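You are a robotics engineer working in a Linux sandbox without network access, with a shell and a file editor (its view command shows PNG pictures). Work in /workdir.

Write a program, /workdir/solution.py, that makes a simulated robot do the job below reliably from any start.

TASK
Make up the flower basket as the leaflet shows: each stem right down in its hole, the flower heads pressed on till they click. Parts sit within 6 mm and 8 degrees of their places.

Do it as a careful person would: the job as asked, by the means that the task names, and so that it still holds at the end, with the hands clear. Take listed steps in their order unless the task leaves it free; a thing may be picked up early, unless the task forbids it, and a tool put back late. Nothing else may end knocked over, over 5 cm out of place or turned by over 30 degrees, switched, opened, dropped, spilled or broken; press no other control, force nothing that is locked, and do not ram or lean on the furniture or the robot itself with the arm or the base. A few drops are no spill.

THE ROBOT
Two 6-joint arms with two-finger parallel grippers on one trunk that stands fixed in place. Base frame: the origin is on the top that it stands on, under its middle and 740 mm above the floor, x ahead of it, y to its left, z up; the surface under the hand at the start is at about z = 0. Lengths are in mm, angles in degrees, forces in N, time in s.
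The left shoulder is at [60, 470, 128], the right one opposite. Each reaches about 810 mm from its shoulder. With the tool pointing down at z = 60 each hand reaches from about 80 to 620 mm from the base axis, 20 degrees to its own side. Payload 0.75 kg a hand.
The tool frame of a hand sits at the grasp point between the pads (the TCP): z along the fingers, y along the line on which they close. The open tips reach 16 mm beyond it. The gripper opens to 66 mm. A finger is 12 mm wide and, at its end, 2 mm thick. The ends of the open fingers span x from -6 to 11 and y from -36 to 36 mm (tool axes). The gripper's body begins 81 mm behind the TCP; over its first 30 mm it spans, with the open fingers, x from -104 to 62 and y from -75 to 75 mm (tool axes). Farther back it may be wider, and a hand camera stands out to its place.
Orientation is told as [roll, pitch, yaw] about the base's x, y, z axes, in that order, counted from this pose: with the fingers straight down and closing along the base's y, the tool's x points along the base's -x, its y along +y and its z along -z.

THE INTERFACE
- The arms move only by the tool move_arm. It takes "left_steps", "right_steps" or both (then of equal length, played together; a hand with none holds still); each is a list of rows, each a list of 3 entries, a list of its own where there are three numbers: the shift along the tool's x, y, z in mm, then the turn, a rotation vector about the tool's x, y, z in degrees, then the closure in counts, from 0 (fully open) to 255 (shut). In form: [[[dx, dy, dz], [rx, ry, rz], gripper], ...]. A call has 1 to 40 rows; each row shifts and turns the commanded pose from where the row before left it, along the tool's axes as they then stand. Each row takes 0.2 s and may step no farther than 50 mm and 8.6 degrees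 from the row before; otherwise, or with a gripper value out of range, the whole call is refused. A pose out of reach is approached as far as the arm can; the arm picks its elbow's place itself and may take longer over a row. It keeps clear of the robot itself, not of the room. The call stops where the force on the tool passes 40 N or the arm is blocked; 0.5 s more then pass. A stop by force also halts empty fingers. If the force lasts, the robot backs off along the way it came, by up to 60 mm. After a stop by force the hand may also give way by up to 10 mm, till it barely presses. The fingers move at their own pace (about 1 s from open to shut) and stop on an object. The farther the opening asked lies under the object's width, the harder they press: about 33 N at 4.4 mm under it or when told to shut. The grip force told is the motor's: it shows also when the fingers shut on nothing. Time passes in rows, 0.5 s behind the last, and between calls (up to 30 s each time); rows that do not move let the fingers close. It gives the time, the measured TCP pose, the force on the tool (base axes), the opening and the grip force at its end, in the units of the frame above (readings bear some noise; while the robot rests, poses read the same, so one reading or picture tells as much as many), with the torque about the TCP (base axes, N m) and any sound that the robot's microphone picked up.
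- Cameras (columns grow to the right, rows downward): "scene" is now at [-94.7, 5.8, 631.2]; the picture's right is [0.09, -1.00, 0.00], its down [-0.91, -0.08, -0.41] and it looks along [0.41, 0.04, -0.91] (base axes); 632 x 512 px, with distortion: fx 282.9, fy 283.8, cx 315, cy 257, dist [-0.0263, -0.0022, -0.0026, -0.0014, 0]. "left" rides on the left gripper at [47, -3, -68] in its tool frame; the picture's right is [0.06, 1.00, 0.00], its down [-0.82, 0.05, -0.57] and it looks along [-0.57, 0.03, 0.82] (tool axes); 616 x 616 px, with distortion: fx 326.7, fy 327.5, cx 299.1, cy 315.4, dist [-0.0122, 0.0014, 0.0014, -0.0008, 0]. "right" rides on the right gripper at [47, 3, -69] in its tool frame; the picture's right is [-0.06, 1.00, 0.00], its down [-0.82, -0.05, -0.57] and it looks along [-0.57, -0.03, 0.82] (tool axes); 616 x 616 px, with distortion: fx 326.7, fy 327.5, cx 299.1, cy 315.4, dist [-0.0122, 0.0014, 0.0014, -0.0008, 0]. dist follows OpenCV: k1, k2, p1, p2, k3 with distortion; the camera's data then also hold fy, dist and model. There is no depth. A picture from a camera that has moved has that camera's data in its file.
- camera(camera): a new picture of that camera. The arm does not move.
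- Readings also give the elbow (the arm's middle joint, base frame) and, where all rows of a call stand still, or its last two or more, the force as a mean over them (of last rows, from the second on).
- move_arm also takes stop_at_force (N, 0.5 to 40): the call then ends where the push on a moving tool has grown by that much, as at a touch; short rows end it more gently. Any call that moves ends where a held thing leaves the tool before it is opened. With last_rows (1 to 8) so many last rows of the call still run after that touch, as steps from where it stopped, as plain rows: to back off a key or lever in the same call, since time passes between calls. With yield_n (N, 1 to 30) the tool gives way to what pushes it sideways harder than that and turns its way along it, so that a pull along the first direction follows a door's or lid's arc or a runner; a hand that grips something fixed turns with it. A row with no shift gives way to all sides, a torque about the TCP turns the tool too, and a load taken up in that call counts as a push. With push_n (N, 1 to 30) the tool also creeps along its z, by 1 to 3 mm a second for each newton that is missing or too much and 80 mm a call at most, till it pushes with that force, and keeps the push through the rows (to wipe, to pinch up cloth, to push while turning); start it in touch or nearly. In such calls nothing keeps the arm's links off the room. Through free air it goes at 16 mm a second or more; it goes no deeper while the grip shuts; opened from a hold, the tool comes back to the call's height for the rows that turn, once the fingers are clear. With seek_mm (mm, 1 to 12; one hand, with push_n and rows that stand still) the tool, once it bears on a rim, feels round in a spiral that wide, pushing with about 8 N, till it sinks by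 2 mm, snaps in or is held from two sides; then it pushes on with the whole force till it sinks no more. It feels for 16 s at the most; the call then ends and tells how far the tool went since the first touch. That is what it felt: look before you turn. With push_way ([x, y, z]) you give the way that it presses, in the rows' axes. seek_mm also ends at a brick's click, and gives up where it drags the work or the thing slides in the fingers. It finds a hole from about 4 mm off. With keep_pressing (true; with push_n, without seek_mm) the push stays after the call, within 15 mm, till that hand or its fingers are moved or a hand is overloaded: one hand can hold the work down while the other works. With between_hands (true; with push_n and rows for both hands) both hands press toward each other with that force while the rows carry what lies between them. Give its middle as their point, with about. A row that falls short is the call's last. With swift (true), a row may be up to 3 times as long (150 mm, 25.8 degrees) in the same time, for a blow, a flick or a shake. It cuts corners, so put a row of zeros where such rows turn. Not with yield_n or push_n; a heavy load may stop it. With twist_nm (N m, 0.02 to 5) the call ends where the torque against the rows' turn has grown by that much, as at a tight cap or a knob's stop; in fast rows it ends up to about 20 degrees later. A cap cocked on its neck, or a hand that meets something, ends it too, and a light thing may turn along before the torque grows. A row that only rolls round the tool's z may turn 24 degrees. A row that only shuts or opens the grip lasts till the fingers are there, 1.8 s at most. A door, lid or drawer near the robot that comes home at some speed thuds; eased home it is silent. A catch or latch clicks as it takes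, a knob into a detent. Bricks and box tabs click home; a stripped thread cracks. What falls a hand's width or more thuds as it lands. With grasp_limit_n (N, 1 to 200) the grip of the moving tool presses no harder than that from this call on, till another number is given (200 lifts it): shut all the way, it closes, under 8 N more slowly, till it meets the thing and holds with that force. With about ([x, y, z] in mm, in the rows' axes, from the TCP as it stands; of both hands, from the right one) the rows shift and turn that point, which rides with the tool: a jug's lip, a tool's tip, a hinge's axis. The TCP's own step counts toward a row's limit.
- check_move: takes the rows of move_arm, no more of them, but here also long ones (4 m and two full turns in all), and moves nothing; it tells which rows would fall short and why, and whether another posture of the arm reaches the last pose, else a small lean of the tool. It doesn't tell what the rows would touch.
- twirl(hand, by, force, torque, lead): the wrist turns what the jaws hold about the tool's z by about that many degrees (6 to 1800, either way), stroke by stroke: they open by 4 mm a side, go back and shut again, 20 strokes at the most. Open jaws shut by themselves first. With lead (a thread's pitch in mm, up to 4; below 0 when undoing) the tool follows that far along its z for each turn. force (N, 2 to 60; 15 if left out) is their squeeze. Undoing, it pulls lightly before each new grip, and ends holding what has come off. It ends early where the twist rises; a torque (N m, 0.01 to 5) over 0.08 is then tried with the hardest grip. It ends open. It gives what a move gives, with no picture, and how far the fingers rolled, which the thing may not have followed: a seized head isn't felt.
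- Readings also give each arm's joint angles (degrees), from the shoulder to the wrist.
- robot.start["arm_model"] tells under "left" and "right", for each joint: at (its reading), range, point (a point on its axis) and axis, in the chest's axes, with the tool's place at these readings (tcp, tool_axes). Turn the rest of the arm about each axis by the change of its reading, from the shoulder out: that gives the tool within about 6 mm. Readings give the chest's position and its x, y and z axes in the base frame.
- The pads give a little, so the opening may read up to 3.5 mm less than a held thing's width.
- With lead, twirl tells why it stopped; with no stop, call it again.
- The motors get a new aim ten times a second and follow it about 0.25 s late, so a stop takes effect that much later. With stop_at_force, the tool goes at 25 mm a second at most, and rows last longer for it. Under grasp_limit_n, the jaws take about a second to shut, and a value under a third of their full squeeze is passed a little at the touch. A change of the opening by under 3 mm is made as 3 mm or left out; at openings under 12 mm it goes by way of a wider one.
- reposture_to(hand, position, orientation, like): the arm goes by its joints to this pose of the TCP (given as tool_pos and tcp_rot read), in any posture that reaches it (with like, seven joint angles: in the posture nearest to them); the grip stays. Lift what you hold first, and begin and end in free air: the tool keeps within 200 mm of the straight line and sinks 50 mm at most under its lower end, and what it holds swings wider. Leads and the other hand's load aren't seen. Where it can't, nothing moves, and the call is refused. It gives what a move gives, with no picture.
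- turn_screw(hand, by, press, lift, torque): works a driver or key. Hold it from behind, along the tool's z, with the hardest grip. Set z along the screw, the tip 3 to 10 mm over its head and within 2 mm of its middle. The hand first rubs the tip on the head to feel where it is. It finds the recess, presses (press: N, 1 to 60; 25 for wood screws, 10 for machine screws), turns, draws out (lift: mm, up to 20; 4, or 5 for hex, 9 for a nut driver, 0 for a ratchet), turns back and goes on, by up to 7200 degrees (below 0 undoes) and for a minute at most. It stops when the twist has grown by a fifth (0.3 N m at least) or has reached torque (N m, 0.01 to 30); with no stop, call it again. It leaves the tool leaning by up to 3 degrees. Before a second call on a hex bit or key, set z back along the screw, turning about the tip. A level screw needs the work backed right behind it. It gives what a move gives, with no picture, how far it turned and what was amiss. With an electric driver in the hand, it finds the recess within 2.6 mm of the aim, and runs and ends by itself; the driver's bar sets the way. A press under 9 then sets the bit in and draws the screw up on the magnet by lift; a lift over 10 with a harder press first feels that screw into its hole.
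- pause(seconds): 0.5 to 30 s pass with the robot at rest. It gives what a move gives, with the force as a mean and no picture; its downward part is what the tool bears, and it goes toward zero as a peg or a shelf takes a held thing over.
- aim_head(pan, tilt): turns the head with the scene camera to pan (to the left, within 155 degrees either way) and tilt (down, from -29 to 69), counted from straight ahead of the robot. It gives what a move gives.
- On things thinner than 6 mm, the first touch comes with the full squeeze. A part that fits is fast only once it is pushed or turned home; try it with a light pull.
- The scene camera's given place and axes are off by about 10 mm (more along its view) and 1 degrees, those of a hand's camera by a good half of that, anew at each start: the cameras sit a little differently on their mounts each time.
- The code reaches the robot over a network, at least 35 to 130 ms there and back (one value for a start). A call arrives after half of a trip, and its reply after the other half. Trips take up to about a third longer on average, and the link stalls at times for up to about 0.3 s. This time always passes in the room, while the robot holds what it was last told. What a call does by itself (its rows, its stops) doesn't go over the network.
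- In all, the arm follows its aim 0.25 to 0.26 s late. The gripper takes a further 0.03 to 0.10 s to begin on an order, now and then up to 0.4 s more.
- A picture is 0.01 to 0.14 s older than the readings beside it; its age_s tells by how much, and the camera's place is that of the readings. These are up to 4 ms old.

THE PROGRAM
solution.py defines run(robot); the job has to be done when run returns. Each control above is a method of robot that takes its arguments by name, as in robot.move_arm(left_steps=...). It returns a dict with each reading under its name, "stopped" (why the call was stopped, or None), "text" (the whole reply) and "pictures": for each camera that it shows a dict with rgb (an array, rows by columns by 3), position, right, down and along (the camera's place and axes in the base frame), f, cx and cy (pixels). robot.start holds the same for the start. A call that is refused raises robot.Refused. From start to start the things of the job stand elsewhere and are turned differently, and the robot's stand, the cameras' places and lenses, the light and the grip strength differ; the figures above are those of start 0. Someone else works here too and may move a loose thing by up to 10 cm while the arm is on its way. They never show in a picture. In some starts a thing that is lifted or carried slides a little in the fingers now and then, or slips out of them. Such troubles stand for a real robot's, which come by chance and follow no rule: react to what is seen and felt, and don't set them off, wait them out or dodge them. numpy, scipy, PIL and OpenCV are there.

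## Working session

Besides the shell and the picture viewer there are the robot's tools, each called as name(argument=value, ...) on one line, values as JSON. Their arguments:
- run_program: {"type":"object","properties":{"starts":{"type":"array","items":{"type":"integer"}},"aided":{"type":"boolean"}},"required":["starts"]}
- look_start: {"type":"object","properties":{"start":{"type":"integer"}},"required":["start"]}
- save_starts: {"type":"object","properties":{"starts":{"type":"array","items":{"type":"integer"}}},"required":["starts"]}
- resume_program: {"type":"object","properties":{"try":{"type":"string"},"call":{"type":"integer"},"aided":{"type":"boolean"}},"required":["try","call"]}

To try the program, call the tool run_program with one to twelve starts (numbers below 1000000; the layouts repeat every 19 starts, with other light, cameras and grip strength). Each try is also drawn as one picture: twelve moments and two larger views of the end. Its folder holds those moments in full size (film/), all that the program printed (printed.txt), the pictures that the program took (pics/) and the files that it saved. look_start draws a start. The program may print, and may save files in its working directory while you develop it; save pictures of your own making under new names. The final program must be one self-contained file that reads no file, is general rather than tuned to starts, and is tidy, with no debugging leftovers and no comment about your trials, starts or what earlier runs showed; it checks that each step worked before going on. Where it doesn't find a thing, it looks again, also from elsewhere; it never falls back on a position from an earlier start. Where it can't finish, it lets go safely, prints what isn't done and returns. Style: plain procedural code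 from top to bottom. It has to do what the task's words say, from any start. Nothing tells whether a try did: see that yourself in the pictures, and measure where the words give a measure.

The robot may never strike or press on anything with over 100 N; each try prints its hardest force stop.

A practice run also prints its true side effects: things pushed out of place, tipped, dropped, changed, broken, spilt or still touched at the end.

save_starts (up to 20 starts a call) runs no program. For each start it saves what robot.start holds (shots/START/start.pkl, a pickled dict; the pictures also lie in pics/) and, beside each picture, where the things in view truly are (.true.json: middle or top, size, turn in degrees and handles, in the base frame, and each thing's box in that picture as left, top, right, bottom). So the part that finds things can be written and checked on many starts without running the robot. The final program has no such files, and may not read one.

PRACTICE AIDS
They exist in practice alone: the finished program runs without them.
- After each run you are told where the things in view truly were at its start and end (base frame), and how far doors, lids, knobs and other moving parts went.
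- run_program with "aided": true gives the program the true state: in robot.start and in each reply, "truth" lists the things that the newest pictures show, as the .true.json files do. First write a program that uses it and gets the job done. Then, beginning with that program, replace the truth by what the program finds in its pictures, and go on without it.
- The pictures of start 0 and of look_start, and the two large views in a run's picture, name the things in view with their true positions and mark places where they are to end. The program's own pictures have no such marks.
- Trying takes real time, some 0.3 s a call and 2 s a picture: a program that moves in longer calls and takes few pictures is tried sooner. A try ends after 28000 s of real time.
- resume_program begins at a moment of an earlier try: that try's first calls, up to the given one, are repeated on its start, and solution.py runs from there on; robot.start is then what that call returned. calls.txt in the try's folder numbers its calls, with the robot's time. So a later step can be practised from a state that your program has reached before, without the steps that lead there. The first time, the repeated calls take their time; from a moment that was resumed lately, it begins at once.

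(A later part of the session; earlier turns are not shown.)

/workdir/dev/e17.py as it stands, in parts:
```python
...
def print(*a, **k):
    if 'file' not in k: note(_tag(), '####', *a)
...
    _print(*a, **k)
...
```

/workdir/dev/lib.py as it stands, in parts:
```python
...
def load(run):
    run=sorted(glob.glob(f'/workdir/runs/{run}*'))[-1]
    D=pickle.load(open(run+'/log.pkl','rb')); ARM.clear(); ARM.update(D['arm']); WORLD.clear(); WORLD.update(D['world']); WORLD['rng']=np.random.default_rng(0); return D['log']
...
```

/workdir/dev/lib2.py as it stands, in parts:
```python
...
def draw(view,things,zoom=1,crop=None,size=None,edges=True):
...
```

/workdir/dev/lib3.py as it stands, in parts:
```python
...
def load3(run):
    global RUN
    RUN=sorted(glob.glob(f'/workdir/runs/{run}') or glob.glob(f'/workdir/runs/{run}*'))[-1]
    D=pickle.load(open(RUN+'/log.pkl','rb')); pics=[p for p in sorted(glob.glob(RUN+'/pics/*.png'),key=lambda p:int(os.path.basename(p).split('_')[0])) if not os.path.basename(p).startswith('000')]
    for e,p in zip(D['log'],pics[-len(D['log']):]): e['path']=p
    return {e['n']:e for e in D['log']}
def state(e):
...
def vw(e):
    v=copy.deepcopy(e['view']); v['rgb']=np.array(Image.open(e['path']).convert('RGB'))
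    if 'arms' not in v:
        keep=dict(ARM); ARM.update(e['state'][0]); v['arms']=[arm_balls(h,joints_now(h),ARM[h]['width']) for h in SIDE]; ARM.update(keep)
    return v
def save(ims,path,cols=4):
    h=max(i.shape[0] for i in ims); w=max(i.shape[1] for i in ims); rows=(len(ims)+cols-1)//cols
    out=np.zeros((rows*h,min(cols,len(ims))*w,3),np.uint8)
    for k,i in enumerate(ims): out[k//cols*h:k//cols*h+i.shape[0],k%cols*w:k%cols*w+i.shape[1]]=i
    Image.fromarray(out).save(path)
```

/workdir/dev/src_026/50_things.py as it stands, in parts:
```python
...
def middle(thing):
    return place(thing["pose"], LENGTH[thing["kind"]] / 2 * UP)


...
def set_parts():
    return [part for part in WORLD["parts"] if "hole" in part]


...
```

```bash
cd /workdir && cat src/70_survey.py src/75_grips.py; cat dev/e17.py dev/devlib.py dev/lib3.py dev/sum.py dev/ed.py
```

```text
# ---------------------------------------------------------------- getting to know the table

# Heading from the shoulder's line, slant and distance of the calibration views, with the tool's roll.
CALIBRATION_VIEWS = [(0, 38, 290, 0), (-35, 46, 260, 0), (-30, 34, 215, 15), (0, 30, 210, 0), (30, 38, 215, -15),
                     (25, 50, 230, 0), (0, 46, 195, 0)]


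def rest_arms(robot):
    for hand in sorted(SIDE, key=lambda hand: -tool_now(hand)[2, 3]):
        travel(robot, hand, rest_joints(hand))


def carry_along(kind, pose):
    """Gives a piece of furniture a new pose. The parts that stand in it go with it."""
    thing = WORLD[kind]
    move = pose @ inverse(thing["pose"])
    for part in WORLD["parts"]:
        if part is not ARM["left"]["holds"] and part is not ARM["right"]["holds"] and (
                kind == "basket" and "hole" in part or distance_to([thing], origin(part["pose"])) < 1.5):
            part["pose"] = move @ part["pose"]
    thing["pose"] = pose


def overview(robot):
    """Looks over the table with the arms out of the way, and marks the furniture that is new or moved."""
    rest_arms(robot)
    WORLD["scene"] = look(robot, "scene")
    for kind in FURNITURE:
        pose, worth = find_furniture(kind, [WORLD["scene"]])
        if kind not in WORLD:
            if worth < 0.4:
                raise Trouble("the " + kind + " is not to be seen")
            WORLD[kind] = {"kind": kind, "pose": pose, "seen": pose, "moved": True}
        elif has_moved(kind, [WORLD["scene"]], WORLD[kind]["seen"], pose):
            move = shift(origin(pose) - origin(WORLD[kind]["seen"])) if kind == "basket" else \
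                pose @ inverse(WORLD[kind]["seen"])
            carry_along(kind, move @ WORLD[kind]["pose"])
            WORLD[kind].update(seen=pose, moved=True)


def has_moved(kind, views, old, new):
    gains = [furniture_score(kind, views, new, cap=cap) - furniture_score(kind, views, old, cap=cap) for cap in (1, 0)]
    return gains[0] > 0.15 and gains[1] > 0.08 and norm(origin(new) - origin(old)) > 9


def check_furniture(scene, own):
    """Makes sure from the scene camera's view and a hand's that nothing has been moved."""
    scene, own = mark_explained(dict(scene)), mark_explained(dict(own))
    for kind in FURNITURE:
        views, pose = [scene, own] if kind == "basket" else [scene], WORLD[kind]["seen"]
        if has_moved(kind, views, pose, find_furniture(kind, views, pose)[0]):
            WORLD[kind]["moved"] = True
            raise Trouble("the " + kind + " has been moved")


def calibration_series(robot, hand):
    """Views of the empty basket from several sides."""
    target, views = place(WORLD["basket"]["pose"], HOLES[0]), []
    for heading, slant, distance, roll in CALIBRATION_VIEWS:
        heading = bearing(target - SHOULDER[hand]) + SIDE[hand] * heading
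        tools = aimed(hand, target, heading, slant, distance + np.arange(0, 130, 10.0), 21) @ turn(2, roll)
        joints = joints_for(hand, tools)
        floor = 185 if hand == "right" else 110
        roomy = clearance(hand, joints, FULL_OPENING, furniture(), floor=floor) > 12
        if roomy.any():
            travel(robot, hand, joints[np.argmax(roomy)])
            views.append(look(robot, hand))
    travel(robot, hand, rest_joints(hand))
    return views


def calibrate(robot):
    """Finds the joints' offsets and the hand cameras' mounts from the basket's holes and the fingers' outlines."""
    views, outlines, first, WORLD["basket"]["moved"] = [], {}, None, False
    for hand in SIDE:
        series = calibration_series(robot, hand)
        outlines[hand] = finger_outline(series)
        for view in series:
            pixels = hole_pixels(view)
            pose, pairs = match_holes(view, pixels, origin(WORLD["basket"]["pose"]), 7, (0.8, 1.2))
            if len(pairs) >= 6:
                first = pose if first is None else first
                thirds = round(wrap(basket_values(pose)[2] - basket_values(first)[2]) / 120)
                spots, holes = np.transpose(pairs)
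                view["holes"] = np.where(holes == 0, 0, (holes - 1) // 3 * 3 + 1 + (holes - 1 + thirds) % 3)
                view["spots"] = pixels[spots]
                views.append(view)
    overview(robot)
    if WORLD["basket"]["moved"] or min(sum(view["camera"] == hand for view in views) for hand in SIDE) < 4:
        raise Trouble("the basket's holes were not seen well enough")
    pose, miss = fit_calibration(first, views, outlines)
    for hand in SIDE:
        ARM[hand]["calibration"] *= miss < 0.5
        resync(hand)
    if miss >= 0.5:
        raise Trouble("the cameras could not be calibrated")
    WORLD["basket"]["pose"] = pose


def fit_furniture(kind, views, reach, spread, slack=None):
    """Fits the basket, the rack or the tray to hand views."""
    thing = WORLD[kind]
    before = thing["pose"]
    fit([(thing, before, spread)], views, reach, slack)
    after, thing["pose"] = thing["pose"], before
    carry_along(kind, after)


def survey(robot, kind):
    """Looks closely at the basket, the rack or the tray, and at the parts that stand in it. Returns the views."""
    thing = WORLD[kind]
    views = inspect(robot, middle(thing) + 15 * UP, 3 if kind == "rack" else 2, (290, 330), 185)
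    pose, worth = find_furniture(kind, views, thing["pose"], 35)
    if worth < 0.2:
        raise Trouble("the " + kind + " is not where it was")
    carry_along(kind, pose)
    if kind == "basket":
        found, pairs = match_holes(views[0], hole_pixels(views[0]), origin(pose), 4)
        if len(pairs) > 4:
            carry_along(kind, pose @ turn(2, wrap(basket_values(found)[2] - basket_values(pose)[2], 120)))
    fit_furniture(kind, views, 7, ON_TABLE * 6)
    gather_standing(kind, views)
    thing["moved"] = False
    return views


def correct_head(scene):
    """Finds the scene camera's true pose from the furniture that the hands have located."""
    known = [WORLD[kind] for kind in ("basket", "rack", "tray")]
    scene["pose"] = shift(np.mean([origin(thing["pose"]) - origin(thing["seen"]) for thing in known], 0)) @ scene["pose"]
    fit([(thing, thing["pose"], np.zeros(6)) for thing in known], [scene], 16, [np.r_[12, 12, 16, 1, 1, 1.0]])
    WORLD["head_error"] = inverse(scene["given"]) @ scene["pose"]
    for kind in FURNITURE:
        WORLD[kind]["seen"] = find_furniture(kind, [scene])[0]
    WORLD["leaflet"]["pose"] = WORLD["leaflet"]["seen"]
    WORLD["walls"] = find_walls(scene)


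def missing(kind):
    return len(SLOTS[kind][1]) - len(parts_of(kind))


def gather_standing(holder, views):
    """Notes the parts that the views show standing in their slots in the rack or the tray."""
    for kind, (where, slots) in SLOTS.items():
        for x, y in slots * (where == holder):
            pose = WORLD[where]["pose"] @ shift([x, y, SLOT_LEVEL])
            seen = [view for view in views if in_picture(view, project(view, origin(pose)), 15)]
            part = missing(kind) and len(seen) > 1 and standing_at(kind, pose, seen)
            if part:
                WORLD["parts"].append(part)


def stray_places(scene, kind):
    """Places where the scene camera sees a part's colour that nothing known accounts for, the largest first."""
    mark_explained(scene)
    mask = (tint(scene, MAIN_SPOT[kind][1]) > 0.6) & (scene["explained"] == 0)
    labels, _ = ndimage.label(ndimage.binary_dilation(mask, iterations=2))
    places = []
    for label in np.argsort(-np.bincount(labels[mask]))[:25]:
        pixels = np.argwhere(mask & (labels == label))[:, ::-1]
        if len(pixels) <= 4:
            break
        line = np.concatenate([at_height(scene, pixels.mean(0), z) for z in np.arange(260, 9, -5.0)])
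        if distance_to([WORLD["leaflet"]], line).min() > 2:
            spot = line[np.argmax((distance_to(furniture(), line) < 10) | (line[:, 2] < 11))]
            if 60 < spot[0] < WORLD["walls"][0] and WORLD["walls"][1] < spot[1] < 640:
                places.append(spot)
    return places


def hiding_places():
    """Places that the scene camera sees badly."""
    return [place(WORLD[kind]["pose"], [x, y, 15]) if kind != "basket" else origin(WORLD[kind]["pose"]) + [x, y, 40]
            for kind, x, y in (("basket", 90, 0), ("rack", 0, 110), ("basket", -20, 0), ("rack", 90, 0),
                               ("rack", -90, 0), ("tray", 0, 0), ("leaflet", 20, -240), ("leaflet", 20, 240))] \
        + [np.array([150.0, y, 15]) for y in (-300, -120, 120, 300)]


def seek(robot, kind, views=(), places=()):
    """Looks for the missing parts of a kind: in views at hand, at given places, where the scene camera sees
    something, and last where it cannot see."""
    tried, hunch = [], views and search(kind, views)
    while missing(kind):
        strays = stray_places(WORLD["scene"], kind)
        leads = ([middle(hunch)] if hunch else []) + list(places) + strays[:3] + hiding_places() + strays[3:]
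        lead = next((lead for lead in leads if all(norm(lead - old) > 35 for old in tried)), None)
        if lead is None:
            return
        tried.append(lead)
        views = inspect(robot, lead, 3, (200, 250, 300, 340), max(150 if missing("lily") else 110, basket_top() + 20))
        hunch = views and search(kind, views)
        if hunch and hunch["worth"] > 1.15 and norm(middle(hunch) - lead) < 70:
            WORLD["parts"].append(hunch)
            hunch = missing(kind) and search(kind, views)


def prepare(robot):
    """Calibrates the cameras and finds the furniture and all the parts."""
    WORLD["white"] = {camera: table_white(make_view(camera, picture))
                      for camera, picture in robot.start["pictures"].items()}
    WORLD["walls"] = 900.0, -580.0
    take_readings(robot.aim_head(pan=0, tilt=62))
    overview(robot)
    calibrate(robot)
    WORLD["parts"] = []
    views = {kind: survey(robot, kind) for kind in ("tray", "rack")}
    overview(robot)
    if any(WORLD[kind]["moved"] for kind in ("basket", "tray", "rack")):
        raise Trouble("something has been moved")
    correct_head(WORLD["scene"])
    for kind in sorted(SLOTS, key=lambda kind: kind != "lily"):
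        if missing(kind):
            seek(robot, kind, views[SLOTS[kind][0]])


# ---------------------------------------------------------------- where the parts belong

ORDER = ("leaf sprig", "short stem", "long stem", "cosmos head", "pompom head", "lily")
STEM_OF = {"cosmos head": "short stem", "pompom head": "long stem"}
PEG_LENGTH = 7.0
HOLE_BOTTOM, FOAM_TOP = 22.0, 55.0


def engagement(kind):
    """How far a part goes into its hole or onto its peg."""
    return PEG_LENGTH if kind in STEM_OF else FOAM_TOP - HOLE_BOTTOM


def part_at(kind, hole):
    return next((part for part in parts_of(kind) if part.get("hole") == hole), None)


def support_of(kind, hole):
    return part_at(STEM_OF[kind], hole) if kind in STEM_OF else WORLD["basket"]


def seat_of(kind, hole):
    """Pose of a part that is right home at a hole of the basket, or on the stem in that hole."""
    offset = (LENGTH[STEM_OF[kind]] - PEG_LENGTH) * UP if kind in STEM_OF else np.r_[HOLES[hole, :2], HOLE_BOTTOM]
    return support_of(kind, hole)["pose"] @ shift(offset)


def open_holes(kind):
    return [hole for hole, wanted in enumerate(HOLE_KINDS)
            if wanted == STEM_OF.get(kind, kind) and support_of(kind, hole) and not part_at(kind, hole)]


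def loose_parts(kind):
    return [part for part in parts_of(kind) if "hole" not in part]


def at_seat(part, hole):
    pose, spot = inverse(seat_of(part["kind"], hole)) @ part["pose"], MAIN_SPOT[part["kind"]][0] * UP
    miss = place(pose, spot) - spot
    return norm(miss[:2]) < 10 and abs(miss[2]) < 7 and (part["kind"] in STEM_OF or axis_of(pose)[2] > 0.9)


# ---------------------------------------------------------------- choosing grips and ways to put parts down

# For each kind: height of a grip along the part, the part's width there, the least width that the fingers read
# when they hold it there, and the least angle between the fingers and the part's axis.
GRIPS = {"leaf sprig": [(65, 26, 12, 0), (29, 4.8, 1.5, 80), (15, 4.8, 1.5, 60)],
         "short stem": [(65, 11.6, 8.5, 0), (40, 5.6, 2, 70), (18, 5.6, 2, 50)],
         "long stem": [(95, 11.6, 8.5, 0), (68, 5.6, 2, 70), (22, 5.6, 2, 50)],
         "cosmos head": [(18, 44, 24, 0), (4.5, 15.2, 11, 100)], "pompom head": [(24, 32, 18, 0)],
         "lily": [(155, 38, 8, 0), (122, 5.6, 2, 50), (75, 5.6, 2, 40), (25, 5.6, 2, 40)]}
GRIP_ANGLES = np.r_[-160:-39:20, 0:181:10]
PAD_DEPTHS = (9.0, 12.5)
APPROACH = 55.0
RELEASE_PLAY = 13.0
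HOPELESS = -80.0


def passage(hand, tools, opening, things):
    """Joints at the stations of straight moves (tool poses, a row for each move), and a worth for each move:
    its least room, up to 9 mm, less something for a twisted wrist. It is well below zero if the hand would brush
    past something, and hopeless if the move cannot be made."""
    joints = joints_for(hand, tools, joints_for(hand, tools[:, :1]))
    with np.errstate(invalid="ignore"):
        smooth = ((abs(joints[..., 4]) > 15) & (joints[..., 2] > 32) & (abs(joints[..., 5]) < 160)
                  & (abs(joints - joints[:, :1]).max(-1) < 60) & (joints[..., 4] < JOINT_HIGH[4] - 4)).all(1)
    worth = np.full(len(tools), -99.0)
    room = clearance(hand, joints[smooth], opening, things).min(-1)
    worth[smooth] = (np.select([room > 0, room > -5], [np.minimum(room, 9), 3 * room - 22], -99)
                     - abs(joints[smooth, 0]) @ [0, 0, 0, 0.015, 0, 0.008])
    return joints, worth


def stations(tools, rises, backs=()):
    """Tool poses that are raised, and ones that are drawn back along the fingers."""
    return np.stack([shift(np.multiply.outer(rise, UP)) @ tools for rise in rises]
                    + [tools @ shift(-back * UP) for back in backs], 1)


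def grip_options(hand, part):
    """Ways to take a part, with the best spin about its axis for each way to hold it."""
    part["pose"] = along(origin(part["pose"]), axis_of(part["pose"]))
    spins = np.arange(0, 360, 12.0)
    angle, depth, spin = grid(GRIP_ANGLES, PAD_DEPTHS, spins)
    for rank, (height, width, narrowest, least_angle) in enumerate(GRIPS[part["kind"]]):
        grips = shift(height * UP) @ pointing(spin, angle) @ shift(-np.c_[np.full(len(depth), 3), 0 * depth, depth])
        tools = part["pose"] @ grips
        usable = (angle_between(axis_of(tools), -UP) < 72) & (abs(angle) >= least_angle)
        lifting = passage(hand, stations(tools[usable], (0, 25, 55)), width, standing_things(part))[1]
        for opening in (width + 22, width + 11):
            worth = np.full(len(tools), -99.0)
            coming = passage(hand, stations(tools[usable], [0], (20, APPROACH)), opening, standing_things())[1]
            worth[usable] = np.minimum(coming, lifting + 2)
            worth -= 0.1 * np.maximum(abs(angle - 30) - 5, 0) + 0.5 * (depth - min(PAD_DEPTHS)) + 3 * rank
            worth -= 0.01 * max(norm(middle(part) - SHOULDER[hand]) - 450, 0)
            for best in np.arange(0, len(worth), len(spins)) + worth.reshape(-1, len(spins)).argmax(1):
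                if worth[best] > HOPELESS:
                    yield {"worth": worth[best], "hand": hand, "part": part, "tool": grips[best], "height": height,
                           "opening": opening, "width": width, "narrowest": narrowest,
                           "hold": (hand, height, angle[best], depth[best])}


def way_to_set(hand, kind, in_hand, width):
    """Best way to bring a held part to a free place in the basket."""
    if not open_holes(kind):
        return {"worth": -99.0, "hole": None}
    hole, spin = grid(open_holes(kind), np.arange(0, 360, 10.0))
    seats = np.repeat([seat_of(kind, hole) for hole in open_holes(kind)], 36, axis=0)
    rise = max(basket_top() + 14 - seats[0, 2, 3], engagement(kind) + 36)
    tools = seats @ turn(2, spin) @ inverse(in_hand)
    joints, worth = passage(hand, stations(tools, (0, rise / 3, 2 * rise / 3, rise), [30]),
                            width + RELEASE_PLAY, standing_things())
    far = norm(origin(seats) - SHOULDER[hand])
    best = np.argmax(worth + 0.04 * far)
    return {"worth": worth[best], "hole": hole[best], "down": joints[best, 0], "above": joints[best, 3]}


def bare_table(points):
    """Which points of the table the last overview shows free of anything."""
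    scene = WORLD["scene"]
    plain = (abs(tint(scene, "hue")) < 0.12) & (tint(scene, "black") == 0)
    return sample(cv2.blur(plain.astype(np.float32), (5, 5)), project(scene, points * [1, 1, 0])) > 0.8


def way_to_lay(hand, kind, in_hand, width):
    """Best way to lay a held part on the table, with its top toward the shoulder if it can be."""
    x, y = grid(np.arange(130, 420, 35.0), -SIDE[hand] * np.arange(-70, 500, 45.0))
    spots = np.c_[x, y, 0 * x]
    around = spots[:, None] + np.r_[ring_marks(25, 5, 6), ring_marks(50, 5, 10)]
    free = np.minimum(distance_to(standing_things(), around, 30.0).min(1), 30 * bare_table(around).all(1))
    spots = spots[np.argsort(-free + 0.04 * abs(norm(spots - SHOULDER[hand]) - 370))[:8]]
    tilts = np.array([0, 50, 75] if kind in STEM_OF else [85, 100, 115])
    spot, heading, tilt, flip = grid(range(len(spots)), np.arange(-180, 180, 30.0), tilts, [0, 180])
    poses = (shift(spots[spot]) @ turn(2, bearing(SHOULDER[hand] - spots[spot]) + heading) @ turn(1, tilt)
             @ turn(2, 90 + flip - bearing(inverse(in_hand)[:3, 1])) @ shift(-LENGTH[kind] / 2 * UP))
    balls = part_balls(kind)
    points = place(poses, balls[:, :3])
    tools = shift(np.outer(3 - (points[..., 2] - balls[:, 3]).min(1), UP)) @ poses @ inverse(in_hand)
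    joints, worth = passage(hand, stations(tools, (0, 45), [30]), width + RELEASE_PLAY, standing_things())
    worth += np.minimum(distance_to(standing_things(), points * [1, 1, 0] + 5 * UP).min(1) - 30, 0)
    worth -= 12 + 4 * WORLD["laid down"] + 0.04 * abs(heading) + 0.05 * (tilt - tilts[0]) + 0.1 * spot
    best = np.argmax(worth)
    return {"worth": worth[best], "hole": None, "down": joints[best, 0], "above": joints[best, 1]}


def way_to_put(hand, kind, in_hand, width):
    way = way_to_set(hand, kind, in_hand, width)
    return way if way["worth"] > 0 else max(way, way_to_lay(hand, kind, in_hand, width), key=lambda way: way["worth"])


def choose_grip(kind):
    """The grip on a loose part of a kind that is best for both taking it and putting it down."""
    options = [option for part in loose_parts(kind) for hand in SIDE for option in grip_options(hand, part)]
    for option in options:
        option["worth"] -= 3 * option["part"].get("failed", []).count(option["hold"][:3])
    best, total, weighed = None, HOPELESS, set()
    for option in sorted(options, key=lambda option: -option["worth"]):
        if option["worth"] + 9 <= total:
            break
        if option["hold"] not in weighed:
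            weighed.add(option["hold"])
            worth = option["worth"] + way_to_put(option["hand"], kind, inverse(option["tool"]), option["width"])["worth"]
            if worth > total:
                best, total = option, worth
    if best is None:
        raise Trouble("there is no room to take a " + kind)
    return best


import traceback, copy
def _state():
    return copy.deepcopy((ARM, {k: v for k, v in WORLD.items() if k not in ('rng', 'scene')}))
_R = []; CAP = 1500
def _tag(): return f'[{_R[0].n} t{_R[0].t:.0f}]'
class Spy2:
    def __init__(s, robot): s.r = robot; s.start = robot.start; s.Refused = robot.Refused; s.n = 0; s.last = None; s.t = 0; s.truth = []
    def __getattr__(s, name):
        f = getattr(s.r, name)
        def call(**kw):
            if s.t > CAP: raise SystemError('dev time cap')
            r = f(**kw); s.n += 1; s.last = r; s.t = r.get('time_s', s.t)
            if name == 'camera': s.truth = r.get('truth', [])
            elif 'aim' in ARM.get('right', {}): MOVES.append(dict(n=s.n, name=name, kw=kw, r={k: v for k, v in r.items() if k not in ('text', 'truth', 'pictures')}, aim={h: ARM[h]['aim'].copy() for h in ARM}, cmd={h: ARM[h]['command'].copy() for h in ARM}, by=[f.name for f in traceback.extract_stack()[-8:-1]]))
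            for l in r['text'].split('\n'):
                if 'leant' in l or 'heard' in l or l.startswith('stopped'): note('!!', s.n, l[:200])
            return r
        return call
_look = look
def look(robot, camera):
    v = _look(robot, camera)
    LOG.append(dict(n=robot.n, view={k: copy.deepcopy(x) for k, x in v.items() if k != 'rgb'}, state=_state(), truth=robot.truth, stack=[f.name for f in traceback.extract_stack()[-9:-1]]))
    return v
def _true(part):
    c = [t for t in _R[0].truth if t['name'] == part['kind']]
    if not c: return ''
    t = min(c, key=lambda t: norm(np.array(t['centre']) - middle(part))); return f"true-est {np.array(t['centre'])-middle(part)} tilt {t['tilt']} z {t['foot_top_z']}"
def _d(part): return f"{part['kind']} {middle(part)} tilt {angle_between(axis_of(part['pose']), UP):.1f}"
def _wrap(name, after=None, before=None):
    f = globals()[name]
    def g(*a, **k):
        t = time.process_time()
        if before: note(_tag(), '>', name, before(*a, **k))
        r = f(*a, **k)
        if after:
            s = after(r, *a, **k)
            if s is not None: note(_tag(), name, s, f'cpu {time.process_time()-t:.1f}' if time.process_time() - t > 1.5 else '')
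        return r
    globals()[name] = g
_wrap('prepare', lambda r, robot: '; '.join(_d(p) for p in WORLD['parts'] if not buried(p) and 'head' not in p['kind']) + f" n={len(WORLD['parts'])} walls {WORLD['walls']} basket {basket_values(WORLD['basket']['pose'])}")
_wrap('choose_grip', lambda g, kind: f"== {_d(g['part'])} hold {[g['hold'][0]] + [float(x) for x in g['hold'][1:]]} worth {g['worth']:.1f} open {g['opening']} lean {angle_between(axis_of(g['part']['pose'] @ g['tool']), -UP):.0f}")
_wrap('settle', lambda r, part, views, *a: f"{r:.2f} {_d(part)} {_true(part)}" if 'survey' not in [f.name for f in traceback.extract_stack()] else None)
_wrap('pick_up', lambda r, robot, g: f"width {ARM[g['hand']]['width']}")
_wrap('hover', lambda w, robot, h: w and f"hole {w['hole']} worth {w['worth']:.1f} q {w['down']}")
_wrap('measure', lambda v, robot, h, way, *a: f"foot in seat {origin(inverse(seat_of(ARM[h]['holds']['kind'], way['hole'])) @ ARM[h]['holds']['pose'])} tilt {angle_between(axis_of(ARM[h]['holds']['pose']), UP):.1f} in hand {origin(ARM[h]['in hand'])} basket {origin(WORLD['basket']['pose'])} width {ARM[h]['width']}")
_wrap('come_to', lambda r, robot, h, p, t, *a: f"miss {t - place(tool_now(h), p)}" if a[0] < 1.2 else None)
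_wrap('lower', lambda r, robot, h, hole, height: f"to {height}: {origin(inverse(seat_of(ARM[h]['holds']['kind'], hole)) @ tool_now(h) @ ARM[h]['in hand'])} F {ARM[h]['force']}")
_wrap('relax', lambda r, robot, h, load=0: f"load {load} snaps {WORLD['snaps']}")
_wrap('search', lambda p, kind, views: p and f"{_d(p)} worth {p['worth']:.2f} {_true(p)}")
for _n in ('take_stock', 'lay_down', 'press_home', 'check_basket'): _wrap(_n, None, lambda *a: '')
_wrap('survey', None, lambda robot, k: k)
_wrap('seek', None, lambda robot, k, *a, **kw: k)
_print = print
def print(*a, **k):
    if 'file' not in k: note(_tag(), '####', *a)
    if any(isinstance(x, (ValueError, IndexError)) for x in a): note(traceback.format_exc())
    _print(*a, **k)
_run = run
def run(robot):
    robot = Spy2(robot); _R.append(robot); t0 = time.process_time(); w0 = time.time()
    try: _run(robot)
    except Exception: print(traceback.format_exc()[-300:])
    finally:
        pickle.dump(dict(log=LOG, moves=MOVES, end=_state()), open('log.pkl', 'wb'))
        print(f"set {len(set_parts())} snaps {WORLD['snaps']} cpu {time.process_time()-t0:.0f} wall {time.time()-w0:.0f}")


# ---- development helpers
import pickle, time
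np.set_printoptions(precision=2, suppress=True, linewidth=200)
LOG = []; MOVES = []
def note(*a):
    with open('notes.txt', 'a') as f: print(*a, file=f)
def truth(name, r):
    return [t for t in r['truth'] if t['name'] == name]
def keep(view, tag='', **kw):
    LOG.append(dict(view=view, tag=tag, **kw)); return view
def dump():
    pickle.dump(dict(log=[{**e, 'view': {k: v for k, v in e['view'].items() if k in ('camera','rgb','given','focal','centre','dist','read','opening','tool','pose','holes','spots')}} for e in LOG], arm=ARM, moves=MOVES, world={k: v for k, v in WORLD.items() if k != 'rng'}), open('log.pkl', 'wb'))
class Spy:
    def __init__(s, robot): s.r = robot; s.start = robot.start; s.Refused = robot.Refused; s.n = 0; s.last = None
    def __getattr__(s, name):
        f = getattr(s.r, name)
        def call(**kw):
            r = f(**kw); s.n += 1; s.last = r
            with open('replies.txt', 'a') as o:
                print('#', s.n, name, {k: (v if 'steps' not in k else len(v)) for k, v in kw.items()}, file=o)
                if name != 'camera': print(r['text'][:1500], file=o)
            if name != 'camera' and 'command' in ARM.get('right', {}): MOVES.append(dict(r={k: v for k, v in r.items() if k not in ('text', 'truth', 'pictures')}, cmd={h: ARM[h]['command'].copy() for h in ARM}, name=name))
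            for l in r['text'].split('\n'):
                if 'leant' in l or 'heard' in l or l.startswith('stopped'): note('!!', s.n, l[:200])
            return r
        return call
def near_truth(r, name, p):
    c = [t for t in r['truth'] if t['name'] == name]
    if not c: return None
    t = min(c, key=lambda t: norm(np.array(t['centre']) - p)); return {k: t[k] for k in ('centre', 'tilt', 'yaw', 'foot_top_z', 'size')}
exec(open('/workdir/dev/lib2.py').read())
import copy
def load3(run):
    global RUN
    RUN=sorted(glob.glob(f'/workdir/runs/{run}') or glob.glob(f'/workdir/runs/{run}*'))[-1]
    D=pickle.load(open(RUN+'/log.pkl','rb')); pics=[p for p in sorted(glob.glob(RUN+'/pics/*.png'),key=lambda p:int(os.path.basename(p).split('_')[0])) if not os.path.basename(p).startswith('000')]
    for e,p in zip(D['log'],pics[-len(D['log']):]): e['path']=p
    return {e['n']:e for e in D['log']}
def state(e):
    A,W=copy.deepcopy(e['state']); ARM.clear(); ARM.update(A); WORLD.clear(); WORLD.update(W); WORLD['rng']=np.random.default_rng(0); WORLD.setdefault('laid down',0)
def vw(e):
    v=copy.deepcopy(e['view']); v['rgb']=np.array(Image.open(e['path']).convert('RGB'))
    if 'arms' not in v:
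        keep=dict(ARM); ARM.update(e['state'][0]); v['arms']=[arm_balls(h,joints_now(h),ARM[h]['width']) for h in SIDE]; ARM.update(keep)
    return v
def save(ims,path,cols=4):
    h=max(i.shape[0] for i in ims); w=max(i.shape[1] for i in ims); rows=(len(ims)+cols-1)//cols
    out=np.zeros((rows*h,min(cols,len(ims))*w,3),np.uint8)
    for k,i in enumerate(ims): out[k//cols*h:k//cols*h+i.shape[0],k%cols*w:k%cols*w+i.shape[1]]=i
    Image.fromarray(out).save(path)
import sys,glob,re,pickle,numpy as np
for r in sorted(glob.glob(f'/workdir/runs/{sys.argv[1]}_start*'),key=lambda r:int(r.split('start')[-1])):
    try: T=open(r+'/notes.txt').read().split('\n')
    except FileNotFoundError: print(r.split('/')[-1],open(r+'/printed.txt').read()[-300:]); continue
    ev=[re.sub(r' t\d+\] (####|>)',']',l)[:110] for l in T if ('####' in l and 'cpu' not in l) or '> lay_down' in l or '> press_home' in l or 'stopped' in l or 'leant' in l or 'thud' in l or 'DROP' in l]
    print(r.split('/')[-1],[l for l in T if '#### set' in l], 'misses',sum('lower to 21' in l or 'lower to -2.0' in l for l in T)-sum('choose_grip' in l for l in T))
    for e in ev[:14]: print('    ',e)
def sub(f,a,b,c=1):
    s=open('/workdir/src/'+f).read(); assert s.count(a)>=1,(f,a); assert c!=1 or s.count(a)==1,(f,a,s.count(a)); open('/workdir/src/'+f,'w').write(s.replace(a,b))
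def between(f,a,b,new):
    s=open('/workdir/src/'+f).read(); i=s.index(a); j=s.index(b,i) if b else len(s); open('/workdir/src/'+f,'w').write(s[:i]+new+s[j:])
```

```bash
cd /workdir && grep -n -B6 -A3 '####' runs/026_start30/notes.txt | cut -c1-230 | head -60; echo; grep -n -B6 -A8 '####' runs/026_start36/notes.txt | cut -c1-230 | head -50
python - <<'E'
import pickle,numpy as np
D=pickle.load(open('runs/026_start36/log.pkl','rb'))
for m in D['moves']:
    if 380<=m['n']<=392:
        r=m['r'];print(m['n'],m['name'],m['by'][-3:],m['kw'].get('grasp_limit_n'),{k:v for k,v in r.items() if 'width' in k or 'finger' in k or k=='heard' or k=='time_s'})
E
```

```text
182-[483 t568] relax load 3.0 snaps 4 
183-[487 t571] settle 0.96 pompom head [333.44 -94.05 143.36] tilt 2.0 true-est [-7.44 -3.95  0.64] tilt 2 z [123.0, 164.0] 
184-[487 t571] choose_grip == pompom head [354.25 234.72  22.97] tilt 0.1 hold ['left', 24.0, 20.0, 9.0] worth 8.5 open 54 lean 20 
185-[490 t574] settle 0.93 pompom head [353.76 234.66  22.32] tilt 0.6 true-est [-3.76 -3.66  1.68] tilt 0 z [4.0, 44.0] 
186-[495 t583] pick_up width 23.4 
187-[502 t592] settle 0.33 long stem [276.13 -76.56  76.77] tilt 0.4 true-est [-8.13 -3.44  0.23] tilt 0 z [22.0, 131.0] 
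188:[502 t592] #### Trouble: the long stem is not where it was set
189-[502 t592] > take_stock 
190-[507 t599] > check_basket 
191-[513 t605] settle 0.97 cosmos head [ 290.21 -122.9   108.77] tilt 0.2 true-est [-7.21 -4.1  -1.77] tilt 0 z [94.0, 119.0] 
--
195-[513 t605] settle 0.91 leaf sprig [330.94 -13.87  68.79] tilt 3.6 true-est [-4.94 -4.13 -2.79] tilt 2 z [21.0, 111.0] 
196-[513 t605] settle 0.85 leaf sprig [ 348.09 -119.35   67.47] tilt 1.2 true-est [-6.09 -3.65 -1.47] tilt 0 z [22.0, 110.0] 
197-[513 t605] settle 0.75 long stem [275.58 -76.61  76.88] tilt 0.3 true-est [-7.58 -3.39  0.12] tilt 0 z [22.0, 131.0] 
198-[513 t605] settle 0.57 long stem [321.36 -40.4   76.67] tilt 1.9 true-est [-6.36 -2.6   0.33] tilt 1 z [22.0, 131.0] 
199-[513 t605] settle 0.93 leaf sprig [248.86 -82.24  67.38] tilt 0.6 true-est [-6.86 -2.76 -1.38] tilt 0 z [22.0, 110.0] 
200-[520 t614] settle 0.28 long stem [276.4  -76.71  77.  ] tilt 0.5 true-est [-8.4  -3.29  0.  ] tilt 0 z [22.0, 131.0] 
201:[520 t614] #### Trouble: the long stem is not where it was set
202-[520 t614] > take_stock 
203-[525 t620] > check_basket 
204-[531 t626] settle 0.97 cosmos head [ 290.21 -122.86  109.01] tilt 0.4 true-est [-7.21 -4.14 -2.01] tilt 0 z [94.0, 119.0] 
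--
258-[630 t746] settle 0.95 pompom head [332.13 -93.89 144.73] tilt 2.8 true-est [-6.13 -4.11 -0.73] tilt 2 z [123.0, 164.0] 
259-[630 t746] settle 0.93 pompom head [324.89 -39.06 144.67] tilt 2.7 true-est [  1.11 -58.94  -0.67] tilt 2 z [123.0, 164.0] 
260-[630 t746] settle 0.93 leaf sprig [330.55 -13.91  68.73] tilt 6.1 true-est [-4.55 -4.09 -2.73] tilt 2 z [21.0, 111.0] 
261-[630 t746] settle 0.91 leaf sprig [ 347.44 -119.31   68.55] tilt 2.2 true-est [-5.44 -3.69 -2.55] tilt 0 z [22.0, 110.0] 
262-[630 t746] settle 0.82 lily [312.02 -72.26 108.92] tilt 1.9 true-est [-7.02 -3.74 -1.92] tilt 2 z [21.0, 193.0] 
263-[630 t746] settle 0.95 leaf sprig [248.93 -81.57  66.92] tilt 0.3 true-est [-6.93 -3.43 -0.92] tilt 0 z [22.0, 110.0] 
264:[631 t748] #### set 16 snaps 6 cpu 48 wall 1569

129-[374 t497] lower to 21.0: [ 0.34  0.75 22.24] F [0.  2.5 5.7] 
130-[375 t500] lower to -2: [-1.6   0.54  0.29] F [1.2 0.5 7.6] 
131-[376 t501] relax load 0.0 snaps 0 
132-[380 t505] settle 0.87 long stem [247.1   -0.91  77.45] tilt 2.1 true-est [-3.1  -2.09 -0.45] tilt 2 z [22.0, 131.0] 
133-[380 t505] choose_grip == cosmos head [264.41 257.53  16.48] tilt 0.0 hold ['left', 18.0, 10.0, 9.0] worth 6.8 open 66 lean 10 
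134-[383 t509] settle 0.92 cosmos head [264.36 257.07  16.58] tilt 0.1 true-est [-3.36 -1.07  0.42] tilt 0 z [4.0, 29.0] 
135:[389 t520] #### Trouble: the cosmos head was not gripped as planned
136-[389 t520] > take_stock 
137-[392 t524] > seek cosmos head
138-[398 t533] search cosmos head [293.78 242.57  16.92] tilt 0.0 worth 1.68 true-est [-3.78 -0.57  0.08] tilt 0 z [4.0, 29.0] 
139-[398 t533] choose_grip == cosmos head [256.18 326.85  16.52] tilt 0.0 hold ['left', 18.0, 10.0, 9.0] worth 6.7 open 66 lean 10 
140-[401 t538] settle 0.92 cosmos head [256.09 326.6   16.6 ] tilt 0.1 true-est [-3.09 -0.6   0.4 ] tilt 0 z [4.0, 29.0] 
141-[406 t547] pick_up width 31.5 
142-[413 t554] settle 0.90 short stem [285.68 -32.1   63.86] tilt 0.5 true-est [-2.68 -1.9  -1.86] tilt 0 z [22.0, 101.0] 
143-[413 t554] settle 0.90 cosmos head [285.39 -33.75 162.19] tilt 0.4 true-est [-4.39 -0.25  0.81] tilt 0 z [150.0, 176.0] 
--
247-[650 t855] settle 0.95 pompom head [305.16  12.24 143.2 ] tilt 1.1 true-est [-44.16  41.76   0.8 ] tilt 1 z [124.0, 164.0] 
248-[650 t855] settle 0.95 leaf sprig [258.52  84.42  67.95] tilt 5.0 true-est [-0.52 -2.42 -1.95] tilt 2 z [21.0, 111.0] 
249-[650 t855] settle 0.86 lily [274.81  21.95 107.99] tilt 0.5 true-est [-3.81 -0.95 -0.99] tilt 0 z [22.0, 192.0] 
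250-[650 t855] settle 0.91 leaf sprig [226.49 -19.06  66.14] tilt 1.0 true-est [-2.49 -1.94 -0.14] tilt 2 z [21.0, 111.0] 
251-[650 t855] settle 0.91 leaf sprig [331.72   3.02  68.41] tilt 1.7 true-est [-1.72 -1.02 -2.41] tilt 0 z [22.0, 110.0] 
252-[650 t855] settle 0.97 cosmos head [314.07  61.51 107.84] tilt 1.6 true-est [-3.07 -0.51 -0.84] tilt 2 z [93.0, 120.0] 
253:[651 t858] #### set 16 snaps 6 cpu 51 wall 1784
381 move_arm ['g', 'pick_up', 'set_opening'] 200 {'time_s': 506.9, 'left_width': 65.9, 'left_finger_force': 0.0, 'right_width': 24.6, 'right_finger_force': 0.2}
382 reposture_to ['travel', 'drive', 'swing'] None {'time_s': 508.7, 'left_width': 65.9, 'left_finger_force': 0.0, 'right_width': 24.6, 'right_finger_force': 0.0}
384 move_arm ['pick_up', 'move_straight', 'follow'] None {'time_s': 510.7, 'left_width': 65.9, 'left_finger_force': 0.1, 'right_width': 24.6, 'right_finger_force': 0.0}
385 move_arm ['pick_up', 'move_straight', 'follow'] None {'time_s': 512.3, 'left_width': 65.9, 'left_finger_force': 0.2, 'right_width': 24.6, 'right_finger_force': 0.1}
386 move_arm ['g', 'pick_up', 'set_opening'] 15 {'time_s': 515.6, 'left_width': 0.0, 'left_finger_force': 0.0, 'right_width': 24.6, 'right_finger_force': 0.1}
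387 move_arm ['g', 'pick_up', 'set_opening'] 200 {'time_s': 516.4, 'left_width': 0.0, 'left_finger_force': 0.0, 'right_width': 24.6, 'right_finger_force': 0.1}
388 move_arm ['g', 'pick_up', 'set_opening'] 200 {'time_s': 518.0, 'left_width': 65.7, 'left_finger_force': 0.1, 'right_width': 24.6, 'right_finger_force': 0.1}
389 move_arm ['withdraw', 'move_straight', 'follow'] None {'time_s': 520.3, 'left_width': 65.7, 'left_finger_force': 0.1, 'right_width': 24.6, 'right_finger_force': 0.2}
390 reposture_to ['travel', 'drive', 'swing'] None {'time_s': 522.2, 'left_width': 65.7, 'left_finger_force': 0.1, 'right_width': 24.6, 'right_finger_force': 0.1}
391 reposture_to ['travel', 'drive', 'swing'] None {'time_s': 524.1, 'left_width': 65.7, 'left_finger_force': 0.1, 'right_width': 24.6, 'right_finger_force': 0.0}
```

```bash
cd /workdir && for s in 20 25; do grep -n -B5 -A5 '####' runs/026_start$s/notes.txt | cut -c1-230 | head -24; echo; done; cat runs/026_start20/printed.txt | tail -5; ls runs/026_start20
```

```text
169-!! 421 heard: snap
170-[422 t512] relax load 6.0 snaps 3 
171-[426 t515] settle 0.92 cosmos head [303.27  43.63 107.15] tilt 1.3 true-est [-4.27 -2.63 -0.15] tilt 0 z [94.0, 119.0] 
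172-[426 t515] choose_grip == pompom head [294.74 154.13  23.36] tilt 0.3 hold ['left', 24.0, 30.0, 9.0] worth 8.6 open 54 lean 30 
173-[430 t520] settle 0.00 pompom head [294.74 154.13  23.36] tilt 0.3 true-est [ 0.26 66.87  0.64] tilt 0 z [4.0, 44.0] 
174:[430 t520] #### Trouble: the pompom head is not where it was
175-[430 t520] > take_stock 
176-[433 t524] > seek pompom head
177-[440 t534] search pompom head [228.6  189.81  19.1 ] tilt 62.8 worth 1.85 true-est [66.4  31.19  4.9 ] tilt 0 z [4.0, 44.0] 
178-[446 t540] search pompom head [226.76 189.87  19.03] tilt 68.7 worth 1.91 true-est [68.24 31.13  4.97] tilt 0 z [4.0, 44.0] 
179-[446 t540] choose_grip == pompom head [299.63 223.72  23.46] tilt 0.3 hold ['left', 24.0, 20.0, 9.0] worth 8.4 open 54 lean 20 
--
243-[601 t730] settle 0.93 leaf sprig [339.15  -6.59  67.88] tilt 2.4 true-est [-2.15 -0.41 -1.88] tilt 2 z [22.0, 111.0] 
244-[601 t730] settle 0.89 leaf sprig [242.34  43.74  64.88] tilt 1.7 true-est [-2.34 -0.74  1.12] tilt 2 z [21.0, 111.0] 
245-[601 t730] settle 0.82 lily [278.41 -10.05 109.  ] tilt 1.5 true-est [-3.41 -0.95 -2.  ] tilt 2 z [21.0, 193.0] 
246-[601 t730] settle 0.93 leaf sprig [248.16 -63.71  67.53] tilt 2.2 true-est [-1.16 -1.29 -1.53] tilt 0 z [22.0, 110.0] 
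247-[601 t730] settle 0.95 pompom head [258.24  23.95 144.61] tilt 1.8 true-est [ 48.76 -28.95  -0.61] tilt 2 z [123.0, 164.0] 
248:[602 t733] #### set 16 snaps 6 cpu 47 wall 1526

215-!! 539 heard: snap
216-[540 t635] relax load 9.0 snaps 6 
217-[544 t639] settle 0.96 pompom head [320.16  29.34 144.33] tilt 1.4 true-est [-1.16 -2.34 -0.33] tilt 2 z [124.0, 164.0] 
218-[544 t639] choose_grip == lily [ 446.22 -190.12   12.23] tilt 84.5 hold ['right', 155.0, -80.0, 12.5] worth -4.6 open 60 lean 13 
219-[548 t645] settle 0.00 lily [ 446.22 -190.12   12.23] tilt 84.5 true-est [ 48.78 -53.88  -0.23] tilt 84 z [-23.0, 47.0] 
220:[548 t645] #### Trouble: the lily is not where it was
221-[548 t645] > take_stock 
222-[551 t649] > seek lily
223-[558 t659] search lily [ 495.37 -240.17   12.84] tilt 83.7 worth 1.71 true-est [-0.37 -3.83 -0.84] tilt 84 z [-23.0, 47.0] 
224-[564 t665] search lily [ 496.54 -241.18   12.6 ] tilt 83.5 worth 1.78 true-est [-1.54 -2.82 -0.6 ] tilt 84 z [-23.0, 47.0] 
225-[564 t665] choose_grip == lily [ 496.54 -241.18   12.6 ] tilt 83.5 hold ['right', 155.0, 80.0, 12.5] worth -1.2 open 49 lean 4 
--
244-[612 t733] settle 0.92 pompom head [374.51  -4.96 144.54] tilt 0.5 true-est [-54.51 -27.04  -0.54] tilt 2 z [123.0, 164.0] 
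245-[612 t733] settle 0.88 leaf sprig [307.51  50.47  67.23] tilt 2.8 true-est [ 1.49 -1.47 -1.23] tilt 2 z [21.0, 111.0] 
246-[612 t733] settle 0.93 leaf sprig [305.12 -56.57  68.17] tilt 2.3 true-est [ 0.88 -1.43 -2.17] tilt 0 z [22.0, 110.0] 
247-[612 t733] settle 0.92 leaf sprig [399.62  -4.89  66.53] tilt 1.8 true-est [ 0.38 -2.11 -0.53] tilt 2 z [21.0, 111.0] 
248-[612 t733] settle 0.75 lily [341.25  -2.26 109.92] tilt 2.1 true-est [-0.25 -1.74 -2.92] tilt 2 z [21.0, 193.0] 
249:[613 t736] #### set 16 snaps 6 cpu 45 wall 1510

Trouble: the pompom head is not where it was
set 16 snaps 6 cpu 47 wall 1526
calls.txt
film
film.png
log.pkl
notes.txt
pics
printed.txt
solution.py
```

```bash
cd /workdir && cat dev/lib2.py | head -40; cat > /tmp/a.py <<'E'
exec(open('/workdir/dev/lib3.py').read())
L=load3('026_start30')
ims=[]
for n in (499,502,517,520):
    if n not in L: print('no',n,[k for k in L if abs(k-n)<4]); continue
    e=L[n]; state(e); v=vw(e); print(n,v['camera'],e['stack'][-3:])
    st=[p for p in set_parts() if p['kind']=='long stem' and abs(middle(p)[0]-276)<5]
    ims.append(draw(v,st,1))
save(ims,'/tmp/a.png',2)
E
python /tmp/a.py
```

```text
exec(open('/workdir/dev/lib.py').read())
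RUNS=[r.split('/')[-1] for r in sorted(glob.glob('/workdir/runs/01[89]*')) if 'start18' not in r]
def load2(run):
    run=glob.glob('/workdir/runs/'+run) or sorted(glob.glob(f'/workdir/runs/{run}*'))
    D=pickle.load(open(run[-1]+'/log.pkl','rb')); ARM.clear(); ARM.update(D['arm']); WORLD.clear(); WORLD.update(D['world']); WORLD['rng']=np.random.default_rng(0); L=D['log']
    if 'white' not in WORLD:
        WORLD['white']={c:np.median([table_white(e['view']) for e in L if e['view']['camera']==c][:6],0) for c in set(e['view']['camera'] for e in L)}
        WORLD['basket']={'kind':'basket','pose':WORLD['basket']}; WORLD['parts']=[]
    return L
def draw(view,things,zoom=1,crop=None,size=None,edges=True):
    im=cv2.resize(view['rgb'],None,fx=zoom,fy=zoom,interpolation=cv2.INTER_CUBIC)
    P=lambda p:tuple(((np.asarray(p)+.5)*zoom-.5).round().astype(int).tolist())
    for t in things:
        if t['kind']=='leaflet':
            for p in project(view,place(t['pose'],MARKS['leaflet'][1])): cv2.circle(im,P(p),1,(255,0,255),-1)
            cv2.polylines(im,[np.array([P(p) for p in project(view,place(t['pose']@LEAFLET_FACE,np.array([[0,-213,0],[0,213,0],[0,213,302],[0,-213,302.]])))])],True,(255,0,255)); continue
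        for colour,pts,n in outline(view,t,standing_things(t)):
            s=project(view,pts); o,w=find_edges(view,colour,s,n,3)
            for p,ww in zip(s,w): cv2.circle(im,P(p),2,(255,0,255) if ww>0 else (0,255,255) if ww!=ww else (255,0,0),-1)
    if crop is not None:
        c=P(project(view,crop[0])); h=int(crop[1]*zoom*view['focal'][0]/norm(crop[0]-origin(view['pose'])))
        im=cv2.getRectSubPix(im,(2*h,2*h),c)
    if size: im=cv2.resize(im,(size,size*im.shape[0]//im.shape[1]),interpolation=cv2.INTER_AREA)
    return im
def true_parts(L):
    out=[]
    for e in L:
        for t in e.get('truth',[]):
            if t['name'] in SHAPES and all(norm(np.array(t['centre'])-o['centre'])>8 for o in out): out.append(t)
    return out
499 scene ['take_step', 'g', 'hover']
502 right ['g', 'measure', 'watch']
517 scene ['take_step', 'g', 'hover']
520 right ['g', 'measure', 'watch']
```

View /tmp/a.png

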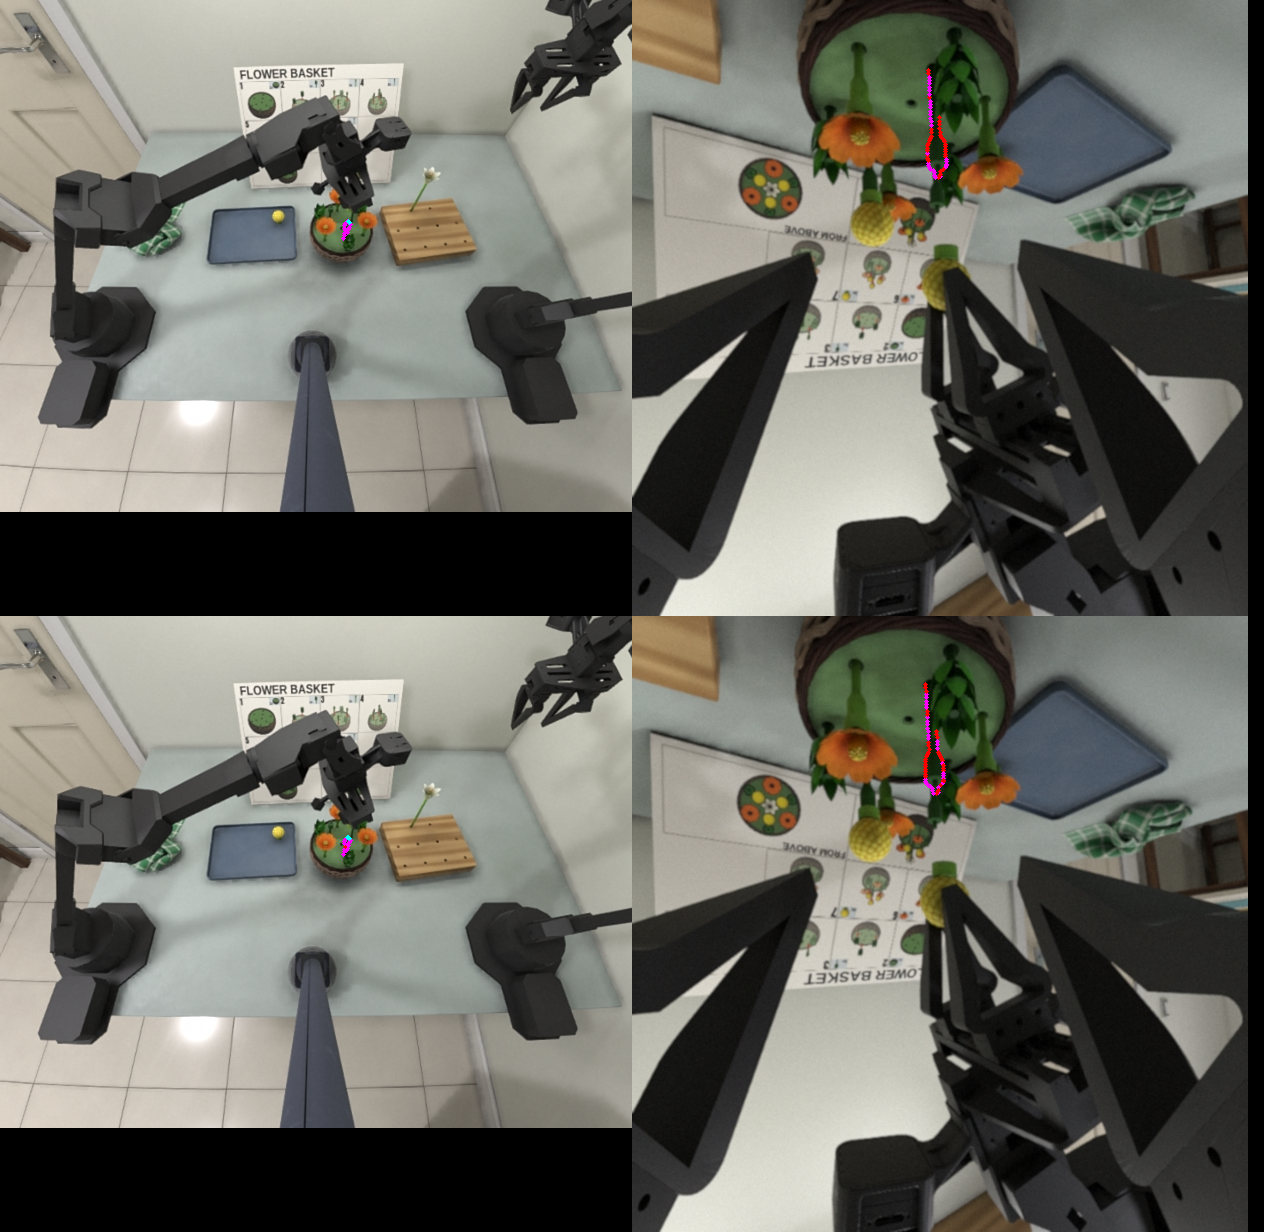

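```bash
cd /workdir && grep -h '!!' runs/02[1-6]*/notes.txt | sed 's/!! [0-9]* //' | cut -c1-120 | sort | uniq -c | sort -rn | head; grep -l thud runs/02[1-6]*/notes.txt; grep -h 'Trouble' runs/02[1-6]*/printed.txt | sort | uniq -c | sort -rn; grep -n -B4 -A6 'thud' runs/02[1-6]*/notes.txt | cut -c1-260 | head -60
```

```text
    132 heard: snap
      1 the right upper arm leant on something, up to 6 N
      1 the right upper arm leant on something, up to 17 N
      1 stopped in row 5 (right hand): the held thing left the tool; the commanded pose is now the measured one
      1 stopped in row 1 (right hand): the held thing left the tool; the commanded pose is now the measured one
      1 stopped (right hand): the arm was blocked; the commanded pose is now the measured one
      1 heard: pop
    116 Trouble: there is no room to take a leaf sprig
     56 Trouble: a long stem is not to be found
     26 Trouble: there is no room to take a short stem
     10 Trouble: a part has left its place
      5 Trouble: max() iterable argument is empty
      5 <run_path>.Trouble: a straight move is out of reach
      5     raise Trouble("a straight move is out of reach")
      4 Trouble: no free way for the arm
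      3 Trouble: the long stem is not where it was set
      3 Trouble: the cosmos head was not gripped as planned
      3 Trouble: the basket has been moved
      2 Trouble: the lily is not where it was
      1 Trouble: the short stem did not stay in its place
      1 Trouble: the rack has been moved
      1 Trouble: the pompom head is not where it was
      1 Trouble: the leaf sprig is not where it was
      1 Trouble: the leaf sprig did not stay in its place
      1 Trouble: the arm stopped: stopped in row 5 (right hand): the held thing left the tool; the commanded pose is now the measured one
      1 Trouble: the arm stopped on its way: stopped (right hand): the arm was blocked; the commanded pose is now the measured one
      1 Trouble: a leaf sprig is not to be found
```

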